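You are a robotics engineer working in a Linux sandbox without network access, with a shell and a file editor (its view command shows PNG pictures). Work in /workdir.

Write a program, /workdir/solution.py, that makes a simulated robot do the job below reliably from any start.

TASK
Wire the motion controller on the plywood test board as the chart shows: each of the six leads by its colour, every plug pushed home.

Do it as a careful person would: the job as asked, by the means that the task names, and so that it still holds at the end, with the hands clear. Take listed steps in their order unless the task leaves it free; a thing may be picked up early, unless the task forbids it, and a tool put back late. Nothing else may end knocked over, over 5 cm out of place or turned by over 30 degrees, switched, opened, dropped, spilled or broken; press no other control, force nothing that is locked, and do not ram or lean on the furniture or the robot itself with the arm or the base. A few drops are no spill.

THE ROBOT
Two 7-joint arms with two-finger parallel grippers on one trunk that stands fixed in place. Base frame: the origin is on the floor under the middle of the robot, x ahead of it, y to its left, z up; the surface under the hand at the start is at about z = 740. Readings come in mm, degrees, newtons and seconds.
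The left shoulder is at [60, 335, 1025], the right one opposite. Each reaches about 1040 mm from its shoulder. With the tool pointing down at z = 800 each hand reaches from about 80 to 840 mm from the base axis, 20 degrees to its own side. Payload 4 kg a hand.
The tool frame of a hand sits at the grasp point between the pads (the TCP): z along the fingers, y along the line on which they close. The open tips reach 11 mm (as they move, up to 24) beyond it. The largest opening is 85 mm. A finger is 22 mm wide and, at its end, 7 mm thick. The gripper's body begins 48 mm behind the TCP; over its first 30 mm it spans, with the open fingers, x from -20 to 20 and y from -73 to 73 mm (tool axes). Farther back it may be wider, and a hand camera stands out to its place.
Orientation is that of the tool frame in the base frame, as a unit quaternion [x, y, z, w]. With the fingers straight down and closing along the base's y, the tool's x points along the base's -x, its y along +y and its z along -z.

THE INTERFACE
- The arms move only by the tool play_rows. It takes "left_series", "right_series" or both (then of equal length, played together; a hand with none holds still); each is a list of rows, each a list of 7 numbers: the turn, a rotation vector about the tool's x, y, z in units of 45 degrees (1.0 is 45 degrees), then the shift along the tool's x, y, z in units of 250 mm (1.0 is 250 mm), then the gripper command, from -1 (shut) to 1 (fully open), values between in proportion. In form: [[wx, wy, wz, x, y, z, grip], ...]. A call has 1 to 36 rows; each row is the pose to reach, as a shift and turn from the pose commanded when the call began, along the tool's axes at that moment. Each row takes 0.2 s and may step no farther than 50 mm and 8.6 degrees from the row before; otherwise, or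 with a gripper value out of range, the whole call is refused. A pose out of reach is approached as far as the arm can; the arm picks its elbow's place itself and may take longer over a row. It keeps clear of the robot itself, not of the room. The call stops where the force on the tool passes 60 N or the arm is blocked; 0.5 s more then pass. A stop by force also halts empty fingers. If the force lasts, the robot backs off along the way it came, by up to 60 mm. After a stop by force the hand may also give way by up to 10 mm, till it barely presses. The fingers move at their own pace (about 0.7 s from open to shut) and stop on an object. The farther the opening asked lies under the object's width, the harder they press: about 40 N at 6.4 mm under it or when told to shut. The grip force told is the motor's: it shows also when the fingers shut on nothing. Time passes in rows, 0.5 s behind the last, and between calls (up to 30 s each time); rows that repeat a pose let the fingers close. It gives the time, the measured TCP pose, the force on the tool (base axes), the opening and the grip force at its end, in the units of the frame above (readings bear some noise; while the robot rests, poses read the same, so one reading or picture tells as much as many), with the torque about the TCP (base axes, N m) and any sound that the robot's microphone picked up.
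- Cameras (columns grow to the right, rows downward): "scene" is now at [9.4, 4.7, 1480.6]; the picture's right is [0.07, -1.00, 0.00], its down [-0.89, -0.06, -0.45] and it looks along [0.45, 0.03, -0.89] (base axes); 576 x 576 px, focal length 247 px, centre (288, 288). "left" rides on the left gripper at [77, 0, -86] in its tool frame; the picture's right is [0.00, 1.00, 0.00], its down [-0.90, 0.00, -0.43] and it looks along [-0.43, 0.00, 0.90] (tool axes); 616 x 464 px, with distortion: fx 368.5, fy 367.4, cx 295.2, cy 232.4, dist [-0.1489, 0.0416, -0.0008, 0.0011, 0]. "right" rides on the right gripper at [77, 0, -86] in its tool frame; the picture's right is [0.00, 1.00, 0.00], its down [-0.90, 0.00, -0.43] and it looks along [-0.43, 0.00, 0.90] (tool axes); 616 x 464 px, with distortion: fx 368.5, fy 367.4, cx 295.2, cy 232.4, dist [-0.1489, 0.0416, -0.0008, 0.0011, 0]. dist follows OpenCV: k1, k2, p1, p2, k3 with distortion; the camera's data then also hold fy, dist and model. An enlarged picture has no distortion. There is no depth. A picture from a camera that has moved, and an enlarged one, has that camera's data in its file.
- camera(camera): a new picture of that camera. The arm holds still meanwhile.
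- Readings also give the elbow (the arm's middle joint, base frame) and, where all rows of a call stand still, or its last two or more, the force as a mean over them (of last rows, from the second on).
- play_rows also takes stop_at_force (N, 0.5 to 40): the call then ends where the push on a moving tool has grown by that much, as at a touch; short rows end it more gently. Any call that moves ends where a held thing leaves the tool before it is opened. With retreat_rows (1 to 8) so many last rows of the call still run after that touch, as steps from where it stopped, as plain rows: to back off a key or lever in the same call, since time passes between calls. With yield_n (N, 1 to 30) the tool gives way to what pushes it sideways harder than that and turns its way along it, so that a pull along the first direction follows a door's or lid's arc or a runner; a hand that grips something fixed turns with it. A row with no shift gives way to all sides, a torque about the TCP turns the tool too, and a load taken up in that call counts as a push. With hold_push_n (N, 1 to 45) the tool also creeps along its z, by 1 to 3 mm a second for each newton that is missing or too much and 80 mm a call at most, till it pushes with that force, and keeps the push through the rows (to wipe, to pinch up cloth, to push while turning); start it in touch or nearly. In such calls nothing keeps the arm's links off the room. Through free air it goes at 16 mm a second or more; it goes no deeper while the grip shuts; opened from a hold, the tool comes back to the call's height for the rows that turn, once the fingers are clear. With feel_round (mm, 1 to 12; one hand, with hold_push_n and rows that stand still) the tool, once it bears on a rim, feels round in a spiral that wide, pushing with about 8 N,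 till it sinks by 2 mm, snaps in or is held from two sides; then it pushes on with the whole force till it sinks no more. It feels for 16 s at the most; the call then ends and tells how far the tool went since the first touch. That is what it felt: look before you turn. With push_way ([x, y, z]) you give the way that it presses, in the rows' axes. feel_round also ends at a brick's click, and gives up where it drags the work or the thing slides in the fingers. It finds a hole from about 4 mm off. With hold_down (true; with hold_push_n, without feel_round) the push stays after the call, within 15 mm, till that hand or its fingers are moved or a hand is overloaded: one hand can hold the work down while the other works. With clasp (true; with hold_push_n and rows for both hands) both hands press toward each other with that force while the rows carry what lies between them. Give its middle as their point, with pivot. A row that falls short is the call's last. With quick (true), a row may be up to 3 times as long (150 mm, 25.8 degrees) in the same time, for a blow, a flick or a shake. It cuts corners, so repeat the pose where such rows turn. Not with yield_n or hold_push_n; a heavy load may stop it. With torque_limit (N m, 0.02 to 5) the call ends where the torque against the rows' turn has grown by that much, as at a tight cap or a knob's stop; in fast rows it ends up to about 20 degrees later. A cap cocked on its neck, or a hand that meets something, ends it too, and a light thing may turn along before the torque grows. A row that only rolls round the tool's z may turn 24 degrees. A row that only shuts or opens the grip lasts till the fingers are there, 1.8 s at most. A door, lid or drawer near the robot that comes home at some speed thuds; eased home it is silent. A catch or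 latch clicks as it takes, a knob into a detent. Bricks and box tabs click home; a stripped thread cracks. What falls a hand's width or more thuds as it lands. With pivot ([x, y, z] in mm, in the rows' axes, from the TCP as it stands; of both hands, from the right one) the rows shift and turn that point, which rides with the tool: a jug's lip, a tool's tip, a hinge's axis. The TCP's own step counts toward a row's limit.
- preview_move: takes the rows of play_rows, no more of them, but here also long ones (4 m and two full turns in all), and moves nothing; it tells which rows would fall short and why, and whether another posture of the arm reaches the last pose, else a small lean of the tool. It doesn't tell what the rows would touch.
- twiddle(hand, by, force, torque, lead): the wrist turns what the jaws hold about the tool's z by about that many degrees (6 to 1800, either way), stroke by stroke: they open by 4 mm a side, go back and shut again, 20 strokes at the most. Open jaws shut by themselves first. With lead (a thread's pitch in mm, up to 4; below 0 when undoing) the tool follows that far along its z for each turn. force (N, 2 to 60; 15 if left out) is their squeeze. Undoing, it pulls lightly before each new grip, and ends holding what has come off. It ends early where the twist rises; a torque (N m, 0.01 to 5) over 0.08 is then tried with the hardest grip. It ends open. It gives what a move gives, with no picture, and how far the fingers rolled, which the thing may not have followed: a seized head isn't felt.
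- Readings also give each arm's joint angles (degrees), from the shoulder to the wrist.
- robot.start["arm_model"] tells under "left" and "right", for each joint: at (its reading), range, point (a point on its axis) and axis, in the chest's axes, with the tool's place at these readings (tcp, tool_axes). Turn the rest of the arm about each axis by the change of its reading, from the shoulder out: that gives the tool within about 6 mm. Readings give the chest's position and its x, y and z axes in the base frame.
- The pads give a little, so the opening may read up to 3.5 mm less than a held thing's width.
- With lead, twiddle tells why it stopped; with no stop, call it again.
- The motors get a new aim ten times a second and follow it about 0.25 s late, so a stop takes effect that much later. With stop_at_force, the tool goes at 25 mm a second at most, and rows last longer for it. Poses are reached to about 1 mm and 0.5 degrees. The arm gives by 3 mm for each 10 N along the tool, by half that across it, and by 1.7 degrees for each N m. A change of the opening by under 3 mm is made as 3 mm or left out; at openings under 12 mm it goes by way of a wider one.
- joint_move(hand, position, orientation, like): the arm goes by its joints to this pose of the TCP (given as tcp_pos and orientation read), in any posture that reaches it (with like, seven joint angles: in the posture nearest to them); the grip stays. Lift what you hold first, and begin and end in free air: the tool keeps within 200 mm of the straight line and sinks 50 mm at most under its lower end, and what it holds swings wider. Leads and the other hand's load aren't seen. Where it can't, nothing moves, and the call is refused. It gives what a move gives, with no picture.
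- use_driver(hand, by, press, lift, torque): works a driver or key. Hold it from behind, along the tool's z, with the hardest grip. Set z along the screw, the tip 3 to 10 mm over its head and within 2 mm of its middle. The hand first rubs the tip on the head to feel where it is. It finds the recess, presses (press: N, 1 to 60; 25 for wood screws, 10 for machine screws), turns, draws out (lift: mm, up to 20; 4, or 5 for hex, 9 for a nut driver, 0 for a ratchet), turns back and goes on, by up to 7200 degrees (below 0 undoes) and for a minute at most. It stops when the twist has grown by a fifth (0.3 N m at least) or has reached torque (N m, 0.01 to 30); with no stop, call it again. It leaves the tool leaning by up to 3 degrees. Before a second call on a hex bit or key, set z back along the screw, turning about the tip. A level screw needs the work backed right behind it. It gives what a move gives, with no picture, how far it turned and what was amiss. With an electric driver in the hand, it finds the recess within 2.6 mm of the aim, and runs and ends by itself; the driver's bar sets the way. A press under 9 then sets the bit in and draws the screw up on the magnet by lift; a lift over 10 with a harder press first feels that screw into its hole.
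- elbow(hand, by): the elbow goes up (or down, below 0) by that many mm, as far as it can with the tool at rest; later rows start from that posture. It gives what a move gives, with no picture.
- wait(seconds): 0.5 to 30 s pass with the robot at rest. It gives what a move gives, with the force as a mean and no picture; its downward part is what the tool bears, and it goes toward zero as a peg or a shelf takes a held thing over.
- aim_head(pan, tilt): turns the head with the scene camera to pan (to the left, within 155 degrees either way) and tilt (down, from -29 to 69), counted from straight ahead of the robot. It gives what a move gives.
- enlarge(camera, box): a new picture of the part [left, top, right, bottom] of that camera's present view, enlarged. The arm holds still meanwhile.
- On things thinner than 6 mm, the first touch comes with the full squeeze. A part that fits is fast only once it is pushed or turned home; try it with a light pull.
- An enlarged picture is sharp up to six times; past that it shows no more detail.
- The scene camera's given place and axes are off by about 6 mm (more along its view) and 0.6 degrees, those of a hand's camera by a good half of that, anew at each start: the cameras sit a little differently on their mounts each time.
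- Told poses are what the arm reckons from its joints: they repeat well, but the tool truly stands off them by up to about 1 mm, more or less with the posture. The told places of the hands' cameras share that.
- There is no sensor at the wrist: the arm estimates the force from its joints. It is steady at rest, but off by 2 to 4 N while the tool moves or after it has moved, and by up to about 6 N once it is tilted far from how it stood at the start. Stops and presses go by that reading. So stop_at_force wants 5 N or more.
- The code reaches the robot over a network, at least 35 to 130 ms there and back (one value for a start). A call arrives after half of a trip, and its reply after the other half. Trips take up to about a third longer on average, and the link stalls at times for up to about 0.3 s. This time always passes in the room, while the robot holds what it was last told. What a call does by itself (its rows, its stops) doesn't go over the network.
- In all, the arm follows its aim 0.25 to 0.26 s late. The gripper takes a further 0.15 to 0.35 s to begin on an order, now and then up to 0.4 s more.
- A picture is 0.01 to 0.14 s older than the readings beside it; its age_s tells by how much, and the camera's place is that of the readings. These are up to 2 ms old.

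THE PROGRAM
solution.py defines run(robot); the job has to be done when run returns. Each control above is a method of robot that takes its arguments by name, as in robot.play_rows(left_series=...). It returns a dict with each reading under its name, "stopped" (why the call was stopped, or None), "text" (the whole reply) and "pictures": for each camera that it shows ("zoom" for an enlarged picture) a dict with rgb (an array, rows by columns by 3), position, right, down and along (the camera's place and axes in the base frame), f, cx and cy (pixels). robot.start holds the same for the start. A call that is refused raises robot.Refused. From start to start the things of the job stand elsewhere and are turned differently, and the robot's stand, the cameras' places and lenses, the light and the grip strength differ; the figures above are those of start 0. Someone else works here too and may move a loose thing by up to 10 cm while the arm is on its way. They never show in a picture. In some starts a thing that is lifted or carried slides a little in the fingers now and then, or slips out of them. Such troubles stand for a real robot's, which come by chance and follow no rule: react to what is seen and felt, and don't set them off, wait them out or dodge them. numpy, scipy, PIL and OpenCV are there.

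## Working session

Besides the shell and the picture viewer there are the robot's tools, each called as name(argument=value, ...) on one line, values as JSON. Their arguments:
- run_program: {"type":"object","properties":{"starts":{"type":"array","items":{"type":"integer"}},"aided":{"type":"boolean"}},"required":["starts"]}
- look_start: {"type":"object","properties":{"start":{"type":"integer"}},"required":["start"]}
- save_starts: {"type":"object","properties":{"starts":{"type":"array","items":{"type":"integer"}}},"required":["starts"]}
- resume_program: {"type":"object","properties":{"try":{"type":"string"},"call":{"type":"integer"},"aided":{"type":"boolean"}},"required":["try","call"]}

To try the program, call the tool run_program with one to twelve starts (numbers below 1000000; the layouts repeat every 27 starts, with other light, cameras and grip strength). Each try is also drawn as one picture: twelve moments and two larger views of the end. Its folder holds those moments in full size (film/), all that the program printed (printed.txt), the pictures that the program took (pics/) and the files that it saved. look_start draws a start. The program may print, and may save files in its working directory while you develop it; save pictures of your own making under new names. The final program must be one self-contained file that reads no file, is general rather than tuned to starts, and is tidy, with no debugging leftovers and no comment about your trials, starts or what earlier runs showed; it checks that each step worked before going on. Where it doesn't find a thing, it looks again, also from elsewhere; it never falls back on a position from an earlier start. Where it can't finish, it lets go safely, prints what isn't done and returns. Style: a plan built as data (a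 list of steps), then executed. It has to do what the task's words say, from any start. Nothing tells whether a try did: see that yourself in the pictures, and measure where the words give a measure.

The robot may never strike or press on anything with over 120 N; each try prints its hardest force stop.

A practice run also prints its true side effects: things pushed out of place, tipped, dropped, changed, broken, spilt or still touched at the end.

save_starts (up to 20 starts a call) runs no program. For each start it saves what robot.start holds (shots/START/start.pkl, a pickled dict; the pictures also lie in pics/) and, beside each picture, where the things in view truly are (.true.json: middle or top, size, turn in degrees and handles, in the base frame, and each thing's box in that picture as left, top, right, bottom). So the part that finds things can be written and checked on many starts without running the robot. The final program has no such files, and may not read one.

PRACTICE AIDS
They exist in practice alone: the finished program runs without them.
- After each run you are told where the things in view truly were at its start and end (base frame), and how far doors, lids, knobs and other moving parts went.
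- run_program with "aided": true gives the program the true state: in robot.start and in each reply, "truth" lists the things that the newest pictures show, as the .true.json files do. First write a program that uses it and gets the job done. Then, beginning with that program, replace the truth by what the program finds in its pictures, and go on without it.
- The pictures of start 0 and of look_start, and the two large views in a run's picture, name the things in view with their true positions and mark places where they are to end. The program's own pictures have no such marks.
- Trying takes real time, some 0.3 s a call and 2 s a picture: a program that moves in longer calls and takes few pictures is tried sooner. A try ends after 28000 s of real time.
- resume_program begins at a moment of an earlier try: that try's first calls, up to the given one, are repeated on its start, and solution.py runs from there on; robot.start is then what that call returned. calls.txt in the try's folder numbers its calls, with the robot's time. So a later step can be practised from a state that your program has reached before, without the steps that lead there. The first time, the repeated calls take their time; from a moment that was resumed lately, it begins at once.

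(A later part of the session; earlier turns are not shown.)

```bash
cd /workdir; sed -n 1,400p src/e_job.py
```

```text
# ---------------------------------------------------------------- the job

TABLE_Z = 740.0             # about; the survey of the board tells it more closely
TABLE_HALF_SIZE = np.array([350, 540])      # of the part round the board in which a hand has room
PUSH = 20.0
HANGING_HEIGHT = 50.0       # of a hanging plug's front over the table
CARRYING_HEIGHT = 230.0     # of a held plug's front over the table
SHOWING_TILT = 22.0         # of a held plug, so that its cord falls on the side of the other hand
LEAD_LENGTH = 355.0         # from the grasp on one plug to the front of the other, as it hangs
TRAVEL_HEIGHT = 260.0       # over the table: clear of the leads that are plugged in
FINGER_THICKNESS = 7.8
PARKS = {'left': np.array([480.0, 420.0, 1060.0]), 'right': np.array([480.0, -290.0, 1060.0])}

# While the device's plug goes in, the other is held so far from it, and no lower than this, that the cord stays off the hands.
TRAILING, TRAILING_HEIGHT = np.array([-173.0, -100.0, 0.0]), 170.0

# The least and the most tilt of a hanging plug that a hand follows: close over the table, and high up.
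LOW_TILTS, HIGH_TILTS = ((-15, -18, 0), (28, 2, 0)), ((-60, -55, 0), (60, 2, 0))
TRUNK_FRONT = 130.0         # which a wrist has to stay ahead of


@dataclass
class Hold:
    """What a hand holds, and how the other end of the lead hangs from it."""
    axes: np.ndarray            # of the tool while it shows the hanging plug
    drop: np.ndarray            # from the TCP to the hanging plug's front
    length: float = LEAD_LENGTH
    unbending: float = 0.0      # by which the tool leans outward to bend back the kink that the grasp makes
    lean: float = LEAN          # of the tool against the plug
    fit: bool = False           # for pushing
    in_socket: bool = False


def pushing_hold(arm, side, lean):
    """The hold of a hand that has a plug in the grasp for pushing, with its camera toward a side."""
    axes = turn(np.cross(arm.outward, UP) * SHOWING_TILT) @ leaning(side, lean)
    return Hold(axes, axes @ GRASPED_FRONT - 60 * arm.outward - 283 * UP, lean=lean, fit=True)


# A way to take a lying plug: by its body or by its cord so far behind; with a drag, to get it clear of its neighbours first.
Grasp = namedtuple('Grasp', 'merit place cord opening behind drag', defaults=(30.0, 0.0, 0.0))


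class Job:
    """The steps of the job.  Each does only what is still missing, so that it can be taken again."""

    def __init__(self, robot):
        self.cell = Cell(robot)
        self.arms = self.cell.arms
        self.board = None
        self.seated = set()             # the sockets that have their plugs
        self.checked = set()            # of these, the ones seen so since a lead was last handled
        self.visited = []               # the places of the lying plugs to which a hand has gone
        self.tried = []                 # the grasps for which the fingers have gone down

    # ---- places

    @property
    def table_z(self):
        return self.board.place[2] - BOARD_HEIGHT

    @property
    def station(self):
        """The bare spot of the table, in front of the board, over which leads are hung."""
        return self.board.place - 150 * AHEAD - BOARD_HEIGHT * UP

    def socket(self, name):
        return Pose(self.board.place + self.board.axes @ SOCKETS[name], self.board.axes)

    def is_wired(self, lead):
        return {lead.controller, lead.device} <= self.seated

    def socket_for(self, arm, lead):
        return lead.device if arm is self.cell.left else lead.controller

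    def kind_for(self, arm, lead):
        """The plug's kind with its x toward the side to which the arm leans."""
        kind = lead.kind
        return kind._replace(width=kind.height, height=kind.width) if arm is self.cell.left else kind

    def over_table(self, place, height):
        return np.array([place[0], place[1], self.table_z + height])

    def on_bare_table(self, points):
        offset = points[..., :2] - self.board.place[:2]
        return (np.all(np.abs(offset) < TABLE_HALF_SIZE, axis=-1)
                & ~np.all(np.abs(offset - BOARD_MIDDLE) < BOARD_HALF_SIZE, axis=-1))

    # ---- ways

    def rise(self, arm, height=TRAVEL_HEIGHT):
        if arm.place[2] < self.table_z + height - 1:
            place = self.over_table(arm.place, height)
            arm.move(place, arm.within_reach(place, arm.axes))

    def travel(self, arm, place, axes):
        """Take an empty hand up, over and down to a pose."""
        self.rise(arm)
        above = self.over_table(place, max(TRAVEL_HEIGHT, place[2] - self.table_z))
        arm.go(above, arm.within_reach(above, axes), 45)
        if above[2] > place[2]:
            arm.move(place, axes)

    def back_out(self, arm):
        """Open a hand and draw it back along its fingers."""
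        arm.held = None
        if arm.opening < 30:
            arm.grip(30)
        if arm.place[2] < self.table_z + 150:
            arm.move(arm.place - 120 * arm.axes[:, 2], step=20)

    def withdraw(self, arm):
        """Take a hand empty out of the other's way and out of the head's view."""
        park = PARKS[arm.hand]
        if arm.is_at(park, leaning(LEFT), 5, 3):
            return
        if self.board:
            with suppress(Setback):
                self.back_out(arm)
                self.rise(arm)
                arm.go(park, leaning(LEFT), 45)
        arm.swing_to(park, leaning(LEFT))

    def park(self):
        for arm in self.arms:
            self.withdraw(arm)

    # ---- getting to know the place

    def find_board(self):
        self.park()
        for pan, tilt in ((4, 52), (30, 52), (-25, 52), (4, 66)):
            self.cell.call('aim_head', pan=pan, tilt=tilt)
            picture = self.cell.overview = self.cell.look('scene')
            picture.table_colour = picture.colour_at((np.array([400, 50, TABLE_Z]) + grid((60, 4), (250, 4), (0, 1)))[None])
            self.cell.table_colour['scene'] = picture.table_colour
            board, sureness = spot_board(picture, TABLE_Z)
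            if sureness > 0.55:
                self.board = board
                return
        raise Setback('the board is not to be seen')

    def calibrate(self, hand):
        """Learn the table's colour in a hand's camera, and from the fingertips where that camera truly sits."""
        arm = getattr(self.cell, hand)
        for offset in (0, 50, -50):
            self.travel(arm, self.station + offset * LEFT + 90 * UP, leaning(LEFT))
            arm.grip(30)
            arm.camera_shift, tool = np.zeros(3), Pose(*arm.measured)
            picture = arm.look(tool.place + 18 * tool.axes[:, 2], 45)
            between = tool.place + (grid((12, 2), (6, 2), (0, 1)) + [0, 0, 20]) @ tool.axes.T
            picture.table_colour = self.cell.table_colour[hand] = picture.colour_at(between[None])
            seen, support = fit_fingers(picture, tool, arm.width)
            if support > 0.6:
                arm.camera_shift = (tool.place - seen.place) @ tool.axes
                break
        else:
            raise Setback(f'the {hand} camera does not show the fingertips')
        self.travel(arm, PARKS[hand], leaning(LEFT))

    def survey(self):
        """Fix the board's pose from the holes of its sockets."""
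        arm = self.cell.right
        arm.grip(OPEN)
        for offset in ((-70, 0, 130), (-80, 25, 160), (-60, -25, 150)):
            self.travel(arm, self.board.place + offset, leaning(arm.side, LEAN))
            board, support = fit_board([arm.look()], self.board)
            if support > 0.7:
                self.board = board
                return
        raise Setback('the sockets are not where the board should have them')

    # ---- picking a lead off the table

    def plugs_before(self, arm, lead, middle, radius):
        """A picture from a hand, and the plugs of a lead that it shows round a place, ahead of the fingers."""
        def allowed(points):
            return ((np.linalg.norm((points - middle)[..., :2], axis=-1) < radius) & self.on_bare_table(points)
                    & (picture.project(points)[..., 1] < fingers))

        picture = arm.look()
        fingers = picture.project(arm.place + arm.axes @ [FINGER_HALF_WIDTH + 1, 0, FINGER_TIP])[1]
        return picture, spot_plugs(picture, lead, self.table_z, allowed)

    def searches(self, lead):
        """The plugs of a lead in one part of the table after another: as the head sees them, and then the hands."""
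        for offset in ((20, 260), (20, -260), (-200, 0), (-150, 400), (-150, -400), (250, 400), (250, -400)):
            picture = self.cell.look('scene', self.over_table(self.board.place + [*offset, 0], 0), 520)
            yield spot_plugs(picture, lead, self.table_z, self.on_bare_table)
        for arm, asides in zip(self.arms, ((500, 270, 40), (-370, -170))):
            for aside in asides:
                place = self.over_table(self.board.place + [-40, aside, 0], 340)
                self.travel(arm, place, arm.within_reach(place, leaning(LEFT)))
                yield self.plugs_before(arm, lead, place, 400)[1]
            self.withdraw(arm)

    def find_lead(self, lead):
        """Where the plugs of a lead lie or, if no view is sure of that, where they may lie."""
        self.park()
        found = []
        for plugs in self.searches(lead):
            if plugs and plugs[0][0] > 0.7:
                found = plugs
                break
            found += plugs
        self.park()
        if not found:
            raise Setback(f'the {lead.colour} lead is not to be seen')
        return [plug for _, plug in found]

    def picking_axes(self, arm, place, cord):
        """The tool nearly upright, its camera over the nose, and leant away from the chart if that is near."""
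        lean = np.interp(place[0] - self.board.place[0], [110, 170], [0, 8])
        return arm.within_reach(place, turn(LEFT * -lean) @ leaning(-cord))

    def grasps(self, picture, lead, plug):
        """The ways to take a lying plug, with their merits."""
        like = picture.likeness(lead.colour)
        free = picture.likeness('table') - like
        plug, _ = fit_outline([(picture, like)], plug_outline(lead.kind), plug, [5, 0.3, 5, 3, 10, 0.1], (3, 2, 1.5, 1))
        across, cord = level(plug.axes[:, 0]), -level(plug.axes[:, 2])

        def strip(place, offsets, reach):
            return place + offsets[:, None] * across + np.arange(-reach, reach + 0.1)[:, None, None] * cord

        def blocked(place, side, near, far):
            points = strip(place, side * np.arange(near, far, 0.7), FINGER_HALF_WIDTH + 1)
            return 1 - (picture.sample(free, points) * picture.shows(points) > 0.3).mean()

        for behind, half, height, merit in ((0, lead.kind.width / 2, 6, 1.0), (40, 2, 2, 0.5), (60, 2, 2, 0.4)):
            place = self.over_table(centre_of(plug) + behind * cord, height)
            if behind:
                offsets = np.arange(-8, 8.1, 0.5)
                profile = picture.sample(like, strip(place, offsets, 6)).mean(0)
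                profile = np.convolve(profile, np.ones(7) / 7, 'same') - np.abs(offsets) / 50
                if profile.max() < 0.4:
                    continue
                place = place + offsets[profile.argmax()] * across
            (room, gap), (other_room, other_gap) = (
                max((gap / 60 - 4 * blocked(place, side, half + 3, half + gap + FINGER_THICKNESS + 2), gap)
                    for gap in (2.5, 4, 7)) for side in (1, -1))
            yield Grasp(merit + room + other_room, place + (gap - other_gap) / 2 * across, cord,
                        2 * half + gap + other_gap, behind)
        for side in (1, -1):
            place = self.over_table(centre_of(plug), 6)
            yield Grasp(0.8 - 2 * blocked(place, side, 10, 40), place + 3 * side * across, cord, SHUT, drag=22 * side)

    def best_grasp(self, arm, lead, last):
        """The best grasp that the hand's camera shows round about the last one."""
        def merit(grasp):
            repeats = sum(np.linalg.norm(grasp.place - tried.place) < 10 and bool(grasp.drag) == bool(tried.drag)
                          for tried in self.tried)
            far = max(0.0, grasp.place[0] - self.board.place[0] - 100) / 400
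            return grasp.merit - 0.7 * repeats - far + 0.1 * (np.linalg.norm(grasp.place - last.place) < 10)

        picture, plugs = self.plugs_before(arm, lead, last.place, 160)
        grasps = [grasp._replace(merit=grasp.merit + min(0.0, score - 0.7))
                  for score, plug in plugs for grasp in self.grasps(picture, lead, plug)]
        if not grasps:
            raise Setback(f'the {lead.colour} lead is no longer where it was seen')
        return max(grasps, key=merit)

    def hover(self, arm, lead, grasp):
        """Bring the hand's camera over the best grasp near a given one, and tell which that is."""
        arm.opening = 30
        for _ in range(4):
            place = self.over_table(grasp.place + (25 - grasp.behind) * grasp.cord, 110)
            axes = self.picking_axes(arm, place, grasp.cord)
            if np.linalg.norm(place - arm.place) > 150:
                self.travel(arm, place, axes)
            else:
                arm.go(place, axes, 40)
            last, grasp = grasp, self.best_grasp(arm, lead, grasp)
            if np.linalg.norm(grasp.place - last.place) < 50 and grasp.cord @ last.cord > 0.8:
                break
        self.tried.append(grasp)
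        return grasp

    def feel_down(self, arm, grasp):
        """Lower the fingers for a grasp; tells how high over the table their tips come to rest."""
        axes = self.picking_axes(arm, grasp.place, grasp.cord)
        low = self.over_table(grasp.place, abs(axes[2, 1]) * (grasp.opening / 2 + FINGER_THICKNESS)) - FINGER_TIP * axes[:, 2]
        arm.opening = grasp.opening
        arm.move(low + 28 * UP, axes)
        arm.move(low + (-4 if grasp.behind else 2.5) * UP, step=4, stop_at_force=7)
        return arm.place[2] - low[2]

    def pick_up(self, lead):
        """Take one end of a lead off the table and lift it till the other end hangs."""
        if any(arm.held for arm in self.arms):
            return
        plug = min(self.find_lead(lead), key=lambda plug: (
            sum(np.linalg.norm(plug.place - place) < 20 for place in self.visited), plug.place[0]))
        self.visited.append(plug.place)
        arm = self.cell.left if plug.place[1] > self.board.place[1] else self.cell.right
        grasp = Grasp(0, centre_of(plug), -level(plug.axes[:, 2]))
        for _ in range(4):
            grasp = self.hover(arm, lead, grasp)
            height = self.feel_down(arm, grasp)
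            if grasp.drag and height > 8:
                way = np.cross(grasp.cord, UP) * grasp.drag
                self.press(arm, [(arm.place + share * way, arm.axes) for share in np.linspace(0, 1, 10)], 6)
            elif not grasp.drag and height < lead.kind.height - 3 and self.pinch(arm, lead, grasp):
                self.lift(arm)
                return
            arm.move(arm.place + 40 * UP, step=10)
        raise Setback(f'the fingers do not get round the {lead.colour} lead')

    def pinch(self, arm, lead, grasp):
        """Shut the fingers for a grasp; tells whether they hold what they should, and else opens them again."""
        if grasp.behind:
            arm.move(arm.place + UP)
        arm.grip(SHUT)
        least, most = (1.5, 6) if grasp.behind else (lead.kind.width - 2, 1.42 * lead.kind.height)
        if least < arm.width < most:
            length = LEAD_LENGTH - grasp.behind
            arm.held = Hold(leaning(arm.outward), -65 * arm.outward - length * UP, length, unbending=30)
        else:
            arm.grip(max(grasp.opening, arm.width + 4))
        return bool(arm.held)

    def lift(self, arm, other_end=None):
        """Lift what a hand holds till the lead hangs clear, and bring it round the board's corner.

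        Where its other end has fallen among the cords on the board, that is drawn up steeply.
        """
        if other_end is not None:
            above = self.over_table((arm.place + other_end) / 2, CARRYING_HEIGHT - arm.held.drop[2])
            arm.move(above, arm.within_reach(above, arm.axes), 25)
        self.rise(arm, (HANGING_HEIGHT + 25 if self.on_bare_table(arm.place) else CARRYING_HEIGHT) - arm.held.drop[2])
        if arm.place[0] > self.station[0] + 60:
            corner = np.array([self.station[0], arm.place[1], arm.place[2]])
            arm.move(corner, arm.within_reach(corner, leaning(arm.axes[:, 0])), 25)

    # ---- getting both plugs into the grasp for pushing

    def showing_pose(self, holder, front, yaw=None):
        """The holder's pose at which the other plug of its lead hangs at a place; with a yaw, upright and so turned."""
        axes, drop = holder.held.axes, holder.held.drop
        if yaw is not None:
            axes, drop = turn(UP * yaw) @ leaning(axes[:, 0]), turn(UP * yaw) @ drop
        return front - drop, holder.within_reach(front - drop, axes)

    def taking_pose(self, plug, back=0.0, aside=0.0):
        """The tool's pose that has a plug in the grasp for pushing, or so far short of it and to the free side."""
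        axes = plug.axes @ turn(LEFT * -LEAN)
        free = -np.sign(axes[:, 1] @ (AHEAD + LEFT)) * axes[:, 1]
        return plug.place - axes @ GRASPED_FRONT - back * axes[:, 2] + aside * free, axes

    def take_other_end(self, lead):
        """Let a hand that does not yet hold a plug fit for pushing take the hanging one."""
        holder = max(self.arms, key=lambda arm: (bool(arm.held and arm.held.fit), bool(arm.held)))
        taker = self.cell.other(holder)
        if taker.held and taker.held.fit:
            return
        if taker.held:
            self.hand_over(taker, holder)
        if holder.is_turned_away:
            self.turn_round(holder)
        if not (self.take_low(holder, taker, lead) or self.take_high(holder, taker, lead)):
            self.put_down(holder)
            raise Setback(f'the {lead.colour} plug does not hang so that it can be taken')

    def take_for_pushing(self, arm, lead, side, lean=LEAN):
        """Shut the fingers on a plug; tells whether they have it by the right flanks, and else opens them again."""
        opening, across, other = arm.opening, self.kind_for(arm, lead).height, self.cell.other(arm)
        arm.grip(SHUT)
        if abs(arm.width - across) < 0.6 if lead.kind is BLOCK else across - 2.2 < arm.width < 19:
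            arm.held = pushing_hold(arm, side, lean)
            if arm.is_turned_away and other.held:
                other.held.fit = False
        else:
            arm.grip(opening)
        return bool(arm.held)

    def turn_round(self, holder):
        """Turn a hand to its own side.  The wrist has to go the long way, so the lead must hang free meanwhile."""
        self.withdraw(self.cell.other(holder))
        for yaw in (0, 120, 240):
            holder.go(*self.showing_pose(holder, self.station + 1.5 * HANGING_HEIGHT * UP, yaw), 20)
        holder.held = pushing_hold(holder, holder.side, holder.held.lean)

    def hand_over(self, giver, holder):
        """Swing the lead end over end, so nearly straight that it catches on nothing, and let the giver's plug go."""
        chord, hinge = unit(holder.place - giver.place), np.cross(holder.outward, UP)
        length, middle, unbending = giver.held.length, self.station + 240 * UP, hinge * giver.held.unbending
        for angle in (-45, 0, 45):
            half = turn(hinge * angle) @ holder.outward * (length - 40) / 2
            if unit(half)[2] > chord[2] - 0.2:
                self.cell.move({holder: (middle + half, holder.held.axes),
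                                giver: (middle - half, turn(unbending * max(0, angle) / 60) @ giver.held.axes)})
                self.check_hold()
        place, axes = self.showing_pose(holder, self.station + HANGING_HEIGHT * UP)
        below = np.r_[self.station[:2], place[2] - length + 70] + 30 * giver.outward
        self.cell.move({holder: (place, axes), giver: (below, turn(unbending) @ giver.held.axes)})
        self.check_hold()
        giver.held = None
        giver.grip(50)
        giver.move(giver.place - 200 * giver.axes[:, 2], step=25)
```

```bash
cd /workdir; sed -n 400,760p src/e_job.py; cat dev/debug.py
```

```text
    def look_when_still(self, arm, at, field):
        """An enlarged picture, taken once nothing in it moves any more."""
        for _ in range(10):
            self.cell.call('wait', seconds=5)
            before = arm.look(at, field)
            self.cell.call('wait', seconds=0.5)
            picture = arm.look(at, field)
            if not picture.differs_from(before):
                break
        self.check_hold()
        return picture

    def views(self, arm, lead, poses, at, field, settle=False):
        """Enlarged pictures of a place from several poses, each with the likeness of its pixels to a lead."""
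        pictures = []
        for pose in poses:
            arm.move(*pose, step=30)
            pictures.append(self.look_when_still(arm, at, field) if settle and not pictures else arm.look(at, field))
        return [(picture, picture.likeness(lead.colour)) for picture in pictures]

    def show(self, holder, taker, lead, square, poses, field, yaw=None):
        """Hang the plug at a place and look for it from the taker's poses; gives its pose, or None."""
        holder.go(*self.showing_pose(holder, square.place, yaw), 20)
        place, axes = poses[0]
        taker.opening = OPEN
        if not taker.is_at(place, axes, 160, 75):
            self.travel(taker, self.over_table(place + 230 * taker.outward, 300), axes)
        views = self.views(taker, lead, poses, centre_of(square), field, settle=True)
        plug, support = spot_hanging(views, self.kind_for(taker, lead), square, 0.4 * field)
        drop = plug.place - holder.place
        if support < 0.4 or not (self.on_bare_table(plug.place) and np.hypot(*drop[:2]) < 140 and 200 < -drop[2] < 400):
            return None
        holder.held.drop = drop @ turn(UP * (yaw or 0))
        return plug

    def look_closely(self, taker, lead, plug, poses):
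        """A hanging plug's exact pose, once for each flank that the taker may have toward its camera."""
        plug, support = fit_plug(self.views(taker, lead, poses, centre_of(plug), 70), self.kind_for(taker, lead), plug)
        return flanks(plug)[::2 if lead.kind is BLOCK else 1] if support > 0.4 else []

    def can_take(self, taker, plug, back, aside=0.0):
        place, axes = self.taking_pose(plug, back, aside)
        return taker.chain.reaches(place, axes) and place[0] - WRIST_BACK * axes[0, 2] > TRUNK_FRONT

    def take_low(self, holder, taker, lead):
        """Take the plug close over the station, if it hangs about straight and square; tells whether it did."""
        def squarest(plugs):
            plug = min(plugs, key=lambda plug: abs(roll_of(plug, taker.side)))
            roll = roll_of(plug, taker.side)
            grasped = rolled(plug, roll - np.clip(roll, -25, 25))
            if (not misfit(grasped, LOW_TILTS) and (abs(roll) < 30 or lead.kind is not BLOCK)
                    and self.can_take(taker, followed(grasped, LOW_TILTS), 50)):
                return grasped
            return None

        square = upright(self.station + HANGING_HEIGHT * UP, taker.side)
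        for _ in range(3):
            plug = self.show(holder, taker, lead, square, [self.taking_pose(square, 110, aside) for aside in (0, 80)], 200)
            if plug is None or misfit(plug, np.multiply(LOW_TILTS, 2)):
                return False
            if np.abs(plug.place - square.place - 10 * UP).max() < 30:
                break
        else:
            return False
        if not (grasped := squarest(flanks(plug))):
            return False
        facing = followed(grasped, (0, 0))
        asides = 55 if self.can_take(taker, facing, 50, 55) else -55, 0
        plugs = self.look_closely(taker, lead, plug, [self.taking_pose(facing, 50, aside) for aside in asides])
        grasped = plugs and squarest(plugs)
        return bool(grasped) and self.close_in(taker, lead, plugs[0], followed(grasped, LOW_TILTS), 50, taker.side)

    def take_high(self, holder, taker, lead):
        """Hang the plug high up, turn it till the taker can follow its tilt, and take it; tells whether it did."""
        front, yaw = self.over_table([min(self.station[0], 430), 120 * holder.outward[1]], 130), 0.0
        looks = [leaning(taker.outward + math.tan(math.radians(angle)) * AHEAD, 50) for angle in (-20, 12, 45)]
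        poses = [(front - axes @ [25, 0, 175], axes) for axes in looks]
        self.withdraw(taker)
        for _ in range(5):
            plug = self.show(holder, taker, lead, upright(front, taker.outward), poses, 260, yaw)
            if plug is None:
                return False
            if plugs := self.look_closely(taker, lead, plug, poses[::-1]):
                plug, change = self.easiest_turn(holder, taker, plugs, front, yaw)
                grasped = followed(plug, HIGH_TILTS)
                if (not change and np.linalg.norm(plug.place - front) < 40 and self.can_take(taker, grasped, 80)
                        and self.close_in(taker, lead, plug, grasped, 80, taker.outward)):
                    taker.move(taker.place + 90 * taker.outward + 80 * UP, leaning(taker.outward, LEAN), 20)
                    holder.move(axes=self.showing_pose(holder, front, 0.0)[1])
                    self.check_hold()
                    return True
                yaw += change
            taker.move(taker.place - 80 * taker.axes[:, 2], step=25)
        return False

    def easiest_turn(self, holder, taker, plugs, front, yaw):
        """Of a hanging plug's poses, the easiest to take, and by how much the holder has to turn it first."""
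        choices = []
        for plug in plugs:
            place, axes = self.taking_pose(followed(plug, HIGH_TILTS))
            exact = wrapped(bearing(taker.outward) - bearing(-axes[:, 2]))
            for change in (0,) if abs(exact) < 14 else (exact, exact - 9, exact + 9):
                poses, strain = holder.route(*self.showing_pose(holder, front, yaw + change), 20)
                taking = Pose(front + turn(UP * change) @ (place - plug.place), turn(UP * change) @ axes)
                cost = (10 * misfit(plug, HIGH_TILTS) + max(0.0, -tilt_of(plug)[1] - 25) + strain / 50
                        + crowding(poses[-1:], taking) + 10 * bool(change) + abs(change - exact) / 5)
                choices.append((cost, plug, change))
        return min(choices, key=lambda choice: choice[0])[1:]

    def close_in(self, taker, lead, plug, grasped, back, side):
        """Set the open fingers round a plug, and shut them if it is seen between them; tells whether they hold it."""
        taker.move(*self.taking_pose(grasped, back), step=15)
        outline, shift = plug_outline(self.kind_for(taker, lead)), np.zeros(3)
        for _ in range(2):
            taker.move(*self.taking_pose(Pose(grasped.place + shift, grasped.axes)), step=15)
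            picture = taker.look(centre_of(plug), 70)
            last, shift = shift, shift_to_edges(picture, outline(picture, plug))
            if np.linalg.norm(shift - last) < 2.5:
                nose = plug.axes[:, 2] @ taker.axes
                return self.take_for_pushing(taker, lead, side, math.degrees(math.atan2(nose[0], nose[2])))
            if np.linalg.norm(shift) > 7:
                break
        return False

    # ---- plugging in

    def pushing_pose(self, arm, lead, front):
        """The tool's pose that has its plug upright and square to the socket, with its front at a place."""
        yaw = 30 if arm is self.cell.left and lead.kind is not BLOCK else 0       # keeps the camera off the motors
        axes = leaning(turn(UP * yaw) @ self.board.axes @ arm.side, arm.held.lean if arm.held else LEAN)
        return front - axes @ GRASPED_FRONT, axes

    def carry_to(self, lead, fronts):
        self.cell.move({arm: self.pushing_pose(arm, lead, front) for arm, front in fronts.items()}, 30)
        self.check_hold()

    def carry_both(self, lead, front):
        """Bring the front of the device's plug to a place, with the other plug trailing."""
        trailing = self.over_table(front + TRAILING, max(front[2] - self.table_z, TRAILING_HEIGHT))
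        self.carry_to(lead, {self.cell.left: front, self.cell.right: trailing})

    def carry_to_station(self, lead):
        """Bring both plugs to one height, with the cord kept stretched away from the grippers' backs."""
        left, right = self.arms
        slope, middle = unit(left.front - right.front)[2], self.station + [20, 0, 200]
        if abs(slope) > 0.5:
            for angle, span in ((math.copysign(45, slope), 265), (0, 250)):
                half = turn(AHEAD * angle) @ LEFT * span / 2
                self.carry_to(lead, {left: middle + half, right: middle - half})
        self.carry_both(lead, self.station + [90, 50, CARRYING_HEIGHT])

    def carry_to_device(self, lead):
        socket = self.socket(lead.device).place
        self.carry_both(lead, self.over_table(socket, CARRYING_HEIGHT))
        self.carry_both(lead, socket + (lead.kind.nose + 45) * UP)

    def carry_to_controller(self, lead):
        """Take the left hand away, and bring the other plug round the front, where no cords stand."""
        self.withdraw(self.cell.left)
        self.carry_to(lead, {self.cell.right: self.socket(lead.controller).place + [-65, 0, lead.kind.nose + 45]})

    def aim(self, arm, lead, shift):
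        """Set a plug's nose just over its socket, and shift it along the pads.

        The socket is fixed by two pictures from different heights.  Where cords hide it from all sides, the survey serves.
        """
        socket, pictures = self.socket(self.socket_for(arm, lead)), []
        for count, (aside, height) in enumerate(((0, 45), (0, 16), (15, 30), (-15, 30))):
            if pictures and count >= 2:
                break
            self.carry_to(lead, {arm: socket.place + (lead.kind.nose + height) * UP + aside * arm.axes[:, 1]})
            picture = arm.look(socket.place, 50)
            seen, support = fit_socket([*pictures, picture], socket, lead.kind.hole)
            if support > 0.62 and np.linalg.norm(seen.place - socket.place) < 6:
                socket, pictures = seen, [*pictures, picture]
        front = socket.place + (lead.kind.nose + 4) * UP + shift * level(arm.axes[:, 0])
        arm.held.in_socket = True
        touched = arm.move(*self.pushing_pose(arm, lead, front), step=2, stop_at_force=8)['stopped']
        self.check_hold()
        if touched:
            arm.held.fit = False
            raise Setback(f'the plug has slid out too far in the {arm.hand} hand')
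        return socket

    def press(self, arm, poses, force, **options):
        """Play poses while pressing straight down, and return what the robot tells of it."""
        reply = self.cell.play({arm: poses}, hold_push_n=force, push_way=(arm.axes.T @ -UP).tolist(), **options)
        arm.take_measured_pose()
        return reply['text']

    def push_home(self, arm, lead, socket):
        """Feel a plug into its socket and push it, rocking it if it binds; tells whether it has snapped home."""
        told = self.press(arm, [(arm.place, arm.axes)] * 3, PUSH, feel_round=5)
        for rock in (7, 13):
            off = arm.front - socket.place
            if 'snap' in told or off[2] > lead.kind.nose - 2.5 or np.linalg.norm(off[:2]) > 12:
                break
            angles = np.interp(np.arange(35), [1, 8, 10, 24, 26, 33], [0, rock, rock, -rock, -rock, 0])
            rocking = [(arm.place, arm.axes @ turn(LEFT * angle)) for angle in angles]
            told = self.press(arm, rocking, PUSH, pivot=GRASPED_FRONT.tolist())
            told += self.press(arm, [(arm.place, arm.axes)] * 8, 2)
        return 'snap' in told

    def plug_in(self, lead, hand):
        """Push a plug home and let it go.  Its place along the pads is the least sure, so the search runs that way."""
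        arm = getattr(self.cell, hand)
        for shift in (0, 4.5, -4.5):
            socket = self.aim(arm, lead, shift)
            if self.push_home(arm, lead, socket):
                self.seated.add(self.socket_for(arm, lead))
                self.back_out(arm)
                return
            self.unplug(arm)
        arm.held.fit = False
        raise Setback(f'the {lead.colour} plug does not go into {self.socket_for(arm, lead)}')

    def unplug(self, arm):
        arm.move(arm.place + 40 * UP, step=5)
        arm.held.in_socket = False

    def inspect(self, lead):
        """Look whether a lead's plugs are still in their sockets."""
        arm, names = self.cell.right, sorted({lead.controller, lead.device} & self.seated - self.checked)
        if not names:
            return
        between = np.mean([self.socket(name).place for name in names], axis=0)
        place, axes = np.array([self.board.place[0] - 85, between[1], self.table_z + 175]), leaning(arm.side, LEAN)
        arm.opening = OPEN
        if abs(arm.place[0] - place[0]) < 30 and arm.is_at(place, axes, 300, 10):
            arm.move(place, axes)
        else:
            self.travel(arm, place, axes)
        for name in names:
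            socket = self.socket(name)
            if is_empty(arm.look(socket.place + 10 * UP, 70), socket, lead):
                self.seated.remove(name)
            self.checked.add(name)
        if not self.seated.issuperset(names):
            raise Setback(f'the {lead.colour} lead has come out again')

    # ---- setbacks

    def check_hold(self):
        """Notice whatever has left the fingers, or has slid so far that they hold only its sleeve."""
        news = []
        for arm in self.arms:
            if arm.held and arm.width < 1.2:
                arm.held = None
                news.append(f'the lead has slipped from the {arm.hand} hand')
            elif arm.held and arm.width < 10 and arm.held.length == LEAD_LENGTH:
                arm.held.fit, arm.held.length = False, LEAD_LENGTH - 45
                news.append(f'the plug has slid in the {arm.hand} hand')
        if news:
            raise Setback(' and '.join(news))

    def gather(self, lead):
        """Undo what an earlier attempt has left: empty hands go away, and the lead comes back to the station."""
        self.checked.clear()
        with suppress(Setback):
            self.check_hold()
        fallen = None
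        for arm in self.arms:
            if not arm.held:
                fallen = fallen if self.on_bare_table(arm.place) else arm.place
                self.withdraw(arm)
            elif arm.held.in_socket:
                self.unplug(arm)
        for arm in self.arms:
            if self.socket_for(arm, lead) in self.seated:
                self.take_out(arm, lead)
        holders = [arm for arm in self.arms if arm.held]
        if len(holders) == 1:
            self.lift(holders[0], fallen)
        elif holders and self.cell.left.place[0] > self.station[0] + 120:
            self.cell.move({arm: (self.over_table(arm.place, CARRYING_HEIGHT + 30), arm.axes) for arm in holders}, 30)
            self.carry_to_station(lead)

    def take_out(self, arm, lead):
        """Take a plug out of its socket again."""
        name, other = self.socket_for(arm, lead), self.cell.other(arm)
        front = self.socket(name).place
        if other.held:
            self.carry_to(lead, {other: self.over_table(other.place - 65 * AHEAD, TRAILING_HEIGHT)})
            self.carry_to(lead, {other: self.over_table(front + TRAILING, TRAILING_HEIGHT)})
        place, axes = self.pushing_pose(arm, lead, front)
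        arm.opening = 30
        self.travel(arm, place - 100 * axes[:, 2], axes)
        arm.move(place, axes, step=5, stop_at_force=10)
        self.seated.remove(name)
        if not self.take_for_pushing(arm, lead, arm.side):
            raise Setback(f'the fingers find no plug in {name}')
        self.unplug(arm)

    def put_down(self, holder):
        """Lay a lead that hangs from one hand stretched out on the bare table, the cord trailing behind the gripper's back."""
        self.withdraw(self.cell.other(holder))
        self.lift(holder)
        line, yaw = self.station - 30 * AHEAD, bearing(LEFT) - bearing(holder.held.axes[:, 0])
        holder.go(*self.showing_pose(holder, line - 150 * LEFT + HANGING_HEIGHT * UP, yaw), 25)
        holder.move(line + 190 * LEFT + 45 * UP, turn(AHEAD * 30) @ leaning(LEFT), 20, stop_at_force=10)
        self.withdraw(holder)

    def give_up(self, lead):
        """Leave a lead on the table and the hands empty."""
        with suppress(Setback):
            self.gather(lead)
        holders = sorted((arm for arm in self.arms if arm.held), key=lambda arm: arm.place[2])
        if holders:
            self.put_down(holders[-1])


# ---------------------------------------------------------------- the plan

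# The steps of a stage are taken in their order; after a setback, the stage is taken again from its first step.
Stage = namedtuple('Stage', 'name lead steps')
ATTEMPTS = 4

SETTING_UP = Stage('finding the board', None, [('find_board',), ('calibrate', 'left'), ('calibrate', 'right'), ('survey',)])
WIRING = [Stage(f'the {lead.colour} lead from {lead.controller} to {lead.device}', lead,
                [('gather', lead), ('pick_up', lead), *[('take_other_end', lead)] * 3,
                 ('carry_to_station', lead), ('carry_to_device', lead), ('plug_in', lead, 'left'),
                 ('carry_to_controller', lead), ('plug_in', lead, 'right'), ('inspect', lead)]) for lead in CHART]
CHECKING = Stage('checking the leads', None, [('inspect', lead) for lead in reversed(CHART)])
CLEARING = Stage('clearing the hands', None, [('park',)])

# A lead that resists is put down and begun afresh at once; what is still missing after that has two more rounds.
PLAN = [SETTING_UP, *[stage for stage in WIRING for _ in range(2)], CHECKING, *WIRING, CHECKING, *WIRING, CLEARING]


def carry_out(job, stage):
    """Take the steps of a stage, as often as it needs; tells whether they were done."""
    for _ in range(ATTEMPTS):
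        if stage.lead and job.is_wired(stage.lead):
            return True
        try:
            for step, *arguments in stage.steps:
                getattr(job, step)(*arguments)
            return True
        except Setback as setback:
            print(f'Setback with {stage.name}: {setback}.')
    return False


def run(robot):
    job = Job(robot)
    for stage in PLAN:
        if not carry_out(job, stage):
            if stage is SETTING_UP:
                break
            if stage.lead:
                carry_out(job, stage._replace(steps=[('give_up', stage.lead)]))
    for stage in WIRING:
        if not job.is_wired(stage.lead):
            print(f'Not done: {stage.name}.')


# ======== development wrapper
import sys, pickle, time, traceback, functools
DEBUG_PICTURES = True
MAX_SETBACKS = 12
DROPS = 0
BLIND_EVERY = 4
HIGH_EVERY = 0
LOOK_AT_EMPTY = False
np.set_printoptions(precision=1, suppress=True, linewidth=220)
LOG = open('log.txt', 'w'); CTX = {'n': 0, 'job': None, 'tag': '', 'truth': []}
def log(*a):
    j = CTX['job']; print('%6.1f' % (j.cell.readings['time_s'] if j else 0), *a, file=LOG); LOG.flush()
def short(v):
    if isinstance(v, Arm): return v.hand
    if isinstance(v, Lead): return v.colour
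    if isinstance(v, Pose): return f'<{v.place} z{np.round(v.axes[:,2]*57.3,0)} x{np.round(v.axes[:,0]*57.3,0)}>'
    if isinstance(v, Picture): return f'pic{getattr(v,"n","")}'
    if isinstance(v, Grasp): return f'Grasp({v.merit:.2f} {v.place} {v.opening} {v.behind} {v.drag})'
    if isinstance(v, PlugKind): return f'K{v.width}'
    if isinstance(v, (list, tuple)): return '[' + ' '.join(short(x) for x in v[:4]) + ']'
    if isinstance(v, float): return '%.2f' % v
    if callable(v): return ''
    return str(v).replace('\n', '')
_look = Cell.look
def look(self, camera, at=None, field=None, shift=np.zeros(3)):
    p = _look(self, camera, at, field, shift); CTX['n'] += 1; p.n = CTX['n']
    d = dict(p.__dict__); d['rgb'] = np.round(d['rgb']).astype('u1'); d['tag'] = CTX['tag']; d['truth'] = CTX['truth']
    if camera != 'scene':
        a = getattr(self, camera); d['tool'] = a.measured; d['width'] = a.width
    pickle.dump(d, open(f'p{p.n:03d}_{camera}.pkl', 'wb'))
    return p
Cell.look = look
_call = Cell.call
def call(self, tool, **k):
    r = _call(self, tool, **k)
    t = r.get('truth')
    if t: CTX['truth'] = t['things'] if isinstance(t, dict) else t
    extra = [l[:150] for l in r['text'].split('\n') if l and not l.startswith(('left', 'right', 'chest', 'head', 'time', 'stops so far'))]
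    if tool == 'joint_move' and not CTX['tag'].startswith(('find_', 'withdraw')): log('      ! joint_move', k['hand'], np.array(k['position']))
    if extra or 'hold_push_n' in k: log('      !', tool, {a: b for a, b in k.items() if 'series' not in a and a != 'push_way'}, extra)
    return r
Cell.call = call
def truth_of(colour):
    return [(np.array(t['centre']), t.get('yaw'), t.get('tilt')) for t in CTX['truth'] if t['name'] == colour + ' plug']
def traced(f, show_args=True):
    @functools.wraps(f)
    def g(*a, **k):
        r = f(*a, **k)
        if f.__name__ in ('fit_plug', 'spot_hanging'):
            if f.__name__ == 'fit_plug' and sys._getframe(1).f_code.co_name == 'spot_hanging': return r
            ns = [v[0].n for v in a[0]]; tilt, yaw = tilt_and_yaw(r[0].axes)
            log('   ', f.__name__, ns, 'q %.2f' % r[1], 'd', r[0].place - a[2].place, 'tilt', tilt[:2], '%.0f' % np.linalg.norm(tilt), 'yaw %.0f' % yaw,
                *[f'ERR {r[0].place - 10.7 * r[0].axes[:, 2] - c} yaw {y} tilt {t}' for c, y, t in truth_of(CTX['colour']) if c[2] < 900])
            pickle.dump(dict(pics=ns, colour=CTX['colour'], kind=tuple(a[1]), expected=tuple(a[2]), args=a[3:], result=tuple(r[0]), q=r[1]), open(f'f{ns[-1]:03d}_plug.pkl', 'wb'))
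        elif f.__name__ == 'fit_socket':
            log('    fit_socket', short(a[0]), r[0].place, 'd', r[0].place - a[1].place, 'q %.2f' % r[1])
            pickle.dump(dict(pics=[p.n for p in a[0]], expected=tuple(a[1]), hole=a[2], result=tuple(r[0]), q=r[1]), open(f'f{a[0][-1].n:03d}_socket.pkl', 'wb'))
        else: log('   ', f.__name__, short(a[0]), '->', short(r))
        return r
    return g
for _n in ('fit_plug', 'spot_hanging', 'fit_socket', 'spot_plugs', 'fit_board', 'spot_board', 'nose_is_broad'):
    if _n in globals(): globals()[_n] = traced(globals()[_n])
def state(job):
    return ' '.join(f'| {x.hand[0]} {np.round(x.measured[0]).astype(int)} w{x.width} F{np.round(x.reading("ft_force")).astype(int)} q{np.round(x.reading("joint angles")).astype(int)}'.replace('  ', ' ').replace('  ', ' ').replace('[ ', '[') for x in job.arms)
def step_traced(name):
    f = getattr(Job, name)
    def g(self, *a, **k):
        CTX['job'] = self; CTX['tag'] = name + ' ' + ' '.join(short(x) for x in a if isinstance(x, (Arm, Lead, str)))
        CTX['colour'] = ([x.colour for x in a if isinstance(x, Lead)] or [CTX.get('colour')])[0]
        log('>', CTX['tag'], *[short(x) for x in a if isinstance(x, Grasp) and name == 'feel_down'])
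        try: r = f(self, *a, **k)
        except Setback as e:
            if not hasattr(e, 'told'): e.told = 1; log('  SETBACK in', name, e, state(self))
            raise
        if name in DETAIL:
            log('  <', name, short(r), state(self))
        return r
    setattr(Job, name, g)
DETAIL = ('easiest_turn', 'close_in', 'feel_down', 'pick_up', 'take_for_pushing', 'hand_over', 'plug_in')
def in_hand(job, arm, colour, why):
    place, axes = arm.measured; P = Pose(arm.front, axes @ turn(LEFT * arm.held.lean))
    p = arm.look(P.place - 6 * P.axes[:, 2], 60)
    for c, yaw, tilt in truth_of(colour):
        if np.linalg.norm(c - place) < 60:
            log('    INHAND', why, arm.hand, colour, f'pic{p.n}', 'w', arm.width, 'true centre off (plug axes)', (c - (P.place - 10.7 * P.axes[:, 2])) @ P.axes, 'lean %.0f' % arm.held.lean, 'yaw', yaw, 'tilt', tilt)
def snapshot(job, why, field=620):
    CTX['tag'] = why
    p = job.cell.look('scene', job.board.place + [-20, 0, 60], field); log('    SNAP', why, f'pic{p.n}')
def after(name, hook):
    f = getattr(Job, name)
    @functools.wraps(f)
    def g(self, *a, **k):
        r = f(self, *a, **k); hook(self, *a); return r
    setattr(Job, name, g)
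if DEBUG_PICTURES:
    after('take_for_pushing', lambda j, arm, lead, *a: arm.held and in_hand(j, arm, lead.colour, 'taken'))
    after('aim', lambda j, arm, lead, *a: in_hand(j, arm, lead.colour, 'aimed'))
    after('hand_over', lambda j, *a: snapshot(j, 'handed'))
    after('turn_round', lambda j, *a: snapshot(j, 'turned', 800))
    after('park', lambda j: j.board and j.seated and snapshot(j, 'parked', 400))
for _n in [n for n in vars(Job) if callable(vars(Job)[n]) and n in DETAIL + ('find_board', 'calibrate', 'survey', 'find_lead', 'best_grasp', 'carry_to_station', 'carry_to_controller', 'take_out', 'unplug', 'gather', 'inspect', 'give_up', 'take_low', 'take_high', 'easiest_turn', 'close_in', 'aim', 'put_down', 'withdraw', 'turn_round')]:
    step_traced(_n)
_differs = Picture.differs_from
def differs(self, other):
    change = cv2.GaussianBlur(self.rgb - other.rgb * (self.rgb.mean() / other.rgb.mean()), (0, 0), 1.5)
    log('    moved px', np.count_nonzero(np.abs(change).max(2) > 12), f'pic{self.n}'); return _differs(self, other)
Picture.differs_from = differs
_play = Cell.play
def play(self, series, **k):
    r = _play(self, series, **k)
    held = [a for a in series if a.held and not a.held.in_socket and a.opening == SHUT and a.place[2] > 830]
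    if DROPS and held and not k and not r['stopped']:
        if 'rng' not in CTX:
            CTX['rng'] = np.random.default_rng(int(abs(sum(self.robot.start['left_tcp_pos'])) * 10) + SEED); CTX['plays'] = 0
            CTX['drops'] = set(CTX['rng'].integers(1, 130, DROPS).tolist())
        CTX['plays'] += 1
        if CTX['plays'] in CTX['drops']:
            a = held[CTX['rng'].integers(len(held))]; log('  TEST DROP', a.hand, np.round(a.place))
            a.opening = 22; _play(self, {a: [(a.place, a.axes)] * 4}); a.opening = SHUT; _play(self, {a: [(a.place, a.axes)] * 2})
            raise Setback('test drop')
    return r
SEED = 1
Cell.play = play
def look_at_empty(job):
    for lead in CHART:
        job.seated = {lead.controller, lead.device}
        with suppress(Setback): Job_inspect(job, lead)
    job.seated = set()
Job_inspect = Job.inspect.__closure__[0].cell_contents
if LOOK_AT_EMPTY: after('survey', look_at_empty)
_take_low = Job.take_low
def take_low(self, holder, taker, lead):
    CTX['takes'] = CTX.get('takes', 0) + 1
    if HIGH_EVERY and (CTX['takes'] + int(abs(sum(self.cell.robot.start['left_tcp_pos'])) * 10)) % HIGH_EVERY == 0: log('  TEST HIGH'); return False
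    return _take_low(self, holder, taker, lead)
Job.take_low = take_low
_searches = Job.searches
def searches(self, lead):
    CTX['searches'] = CTX.get('searches', 0) + 1
    blind = BLIND_EVERY and (CTX['searches'] + int(abs(sum(self.cell.robot.start['left_tcp_pos'])) * 10)) % BLIND_EVERY == 0
    if blind: log('  TEST BLIND')
    for k, plugs in enumerate(_searches(self, lead)): yield [] if blind and k < 7 else plugs
Job.searches = searches
class Abort(Exception): pass
_print = print
def print(*a, **k):
    _print(*a, **k)
    if str(a[0]).startswith('Setback with') and 'file' not in k:
        CTX['setbacks'] = CTX.get('setbacks', 0) + 1
        if DEBUG_PICTURES: snapshot(CTX['job'], 'setback', 800)
        if CTX['setbacks'] > MAX_SETBACKS: raise Abort()
_run = run
def run(robot):
    if 'experiment' in globals(): experiment(robot)
    try: _run(robot)
    except Abort: print('ABORTED'); log('ABORTED')
    except Exception: log(traceback.format_exc()); print('CRASH', traceback.format_exc()[-300:])
    log('END')
```

```bash
cd /workdir; cat dev/y7.py; cat dev/q1.py; cat dev/common.py; python3 dev/y7.py 034:109:34 034:109:42 034:176:42 034:137:194
```

```text
exec(open('/workdir/dev/v1.py').read())
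import re
src=open('src/d_things.py').read(); src=src[src.index('def spot_plugs'):src.index('def turned')].replace('score > 0.6','score > 0.3').replace('kept[:2]','kept[:4]'); exec(src)
ims=[]
for a in sys.argv[1:]:
    run,s,n=a.split(':'); n=int(n); d=f'runs/{run}_start{s}'
    log=open(d+'/log.txt').read(); B=np.array(re.search(r'fit_board.*?<\[(.*?)\]',log)[1].split(),float)
    p=load(glob.glob(d+f'/p{n:03d}*')[0]); before=log[:log.index(f'spot_plugs pic{n} ')]; col=re.findall(r'> pick_up (\w+)',before)[-1]
    lead=[l for l in CHART if l.colour==col][0]
    if hasattr(p,'tool'): al=lambda pts: (p.project(pts)[...,1] < p.project(p.tool[0]+p.tool[1]@[12,0,FINGER_TIP])[1])&(np.linalg.norm((pts-p.tool[0])[...,:2],axis=-1)<160)
    else: al=lambda pts: ~np.all(np.abs(pts[...,:2]-B[:2]-BOARD_MIDDLE)<BOARD_HALF_SIZE,axis=-1)
    im=np.ascontiguousarray(np.clip(p.rgb*1.4,0,255))
    for sc,q in spot_plugs(p,lead,B[2]-42,al):
        draw(p,plug_outline(lead.kind)(p,q),im); cv2.putText(im,'%.2f'%sc,tuple(int(v)+12 for v in p.project(q.place)),0,0.6,(255,255,0),2)
    ims+=[im,p.likeness(col)*255]
sheet(ims,4,'out/a.png',0.68)
exec(open('/workdir/dev/common.py').read())
p=load(glob.glob(f'runs/023_start46/p104*')[0])
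logs=np.log(cv2.GaussianBlur(p.rgb,(0,0),0.8)+3)-p.table_colour
L=p.likeness('yellow')
for v in range(346,368):
    u=310; l=logs[v,u]; print(v,p.rgb[v,u],l[[0,2]]-l[1],'%.2f %.2f'%(l.mean(),L[v,u]))
for (u,v) in ((420,250),(390,320),(500,345),(385,270)):
    l=logs[v,u]; print('wood',p.rgb[v,u],l[[0,2]]-l[1],'%.2f %.2f'%(l.mean(),L[v,u]))
import pickle,glob,json,sys,time,os
for f in sorted(glob.glob('/workdir/src/[a-f]_*.py')): exec(compile(open(f).read(),f,'exec'))
np.set_printoptions(precision=2, suppress=True, linewidth=200)
def load(f):
    d=pickle.load(open(f,'rb')); p=Picture.__new__(Picture); p.__dict__.update(d); p.rgb=p.rgb.astype('f4'); return p
def truths(s): return json.load(open(f'/workdir/shots/{s%27}/pics/000_scene.true.json'))['things']
def sheet(ims,n,out,sc=1):
    ims=[cv2.resize(np.clip(i,0,255).astype('u1'),None,fx=sc,fy=sc,interpolation=cv2.INTER_AREA) for i in ims]
    ims=[i if i.ndim==3 else np.dstack([i]*3) for i in ims]
    H=max(i.shape[0] for i in ims);W=max(i.shape[1] for i in ims)
    ims=[cv2.copyMakeBorder(i,0,H-i.shape[0],0,W-i.shape[1],0) for i in ims]
    while len(ims)%n: ims.append(np.zeros_like(ims[0]))
    cv2.imwrite(out,np.vstack([np.hstack(ims[i:i+n]) for i in range(0,len(ims),n)])[...,::-1])
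```

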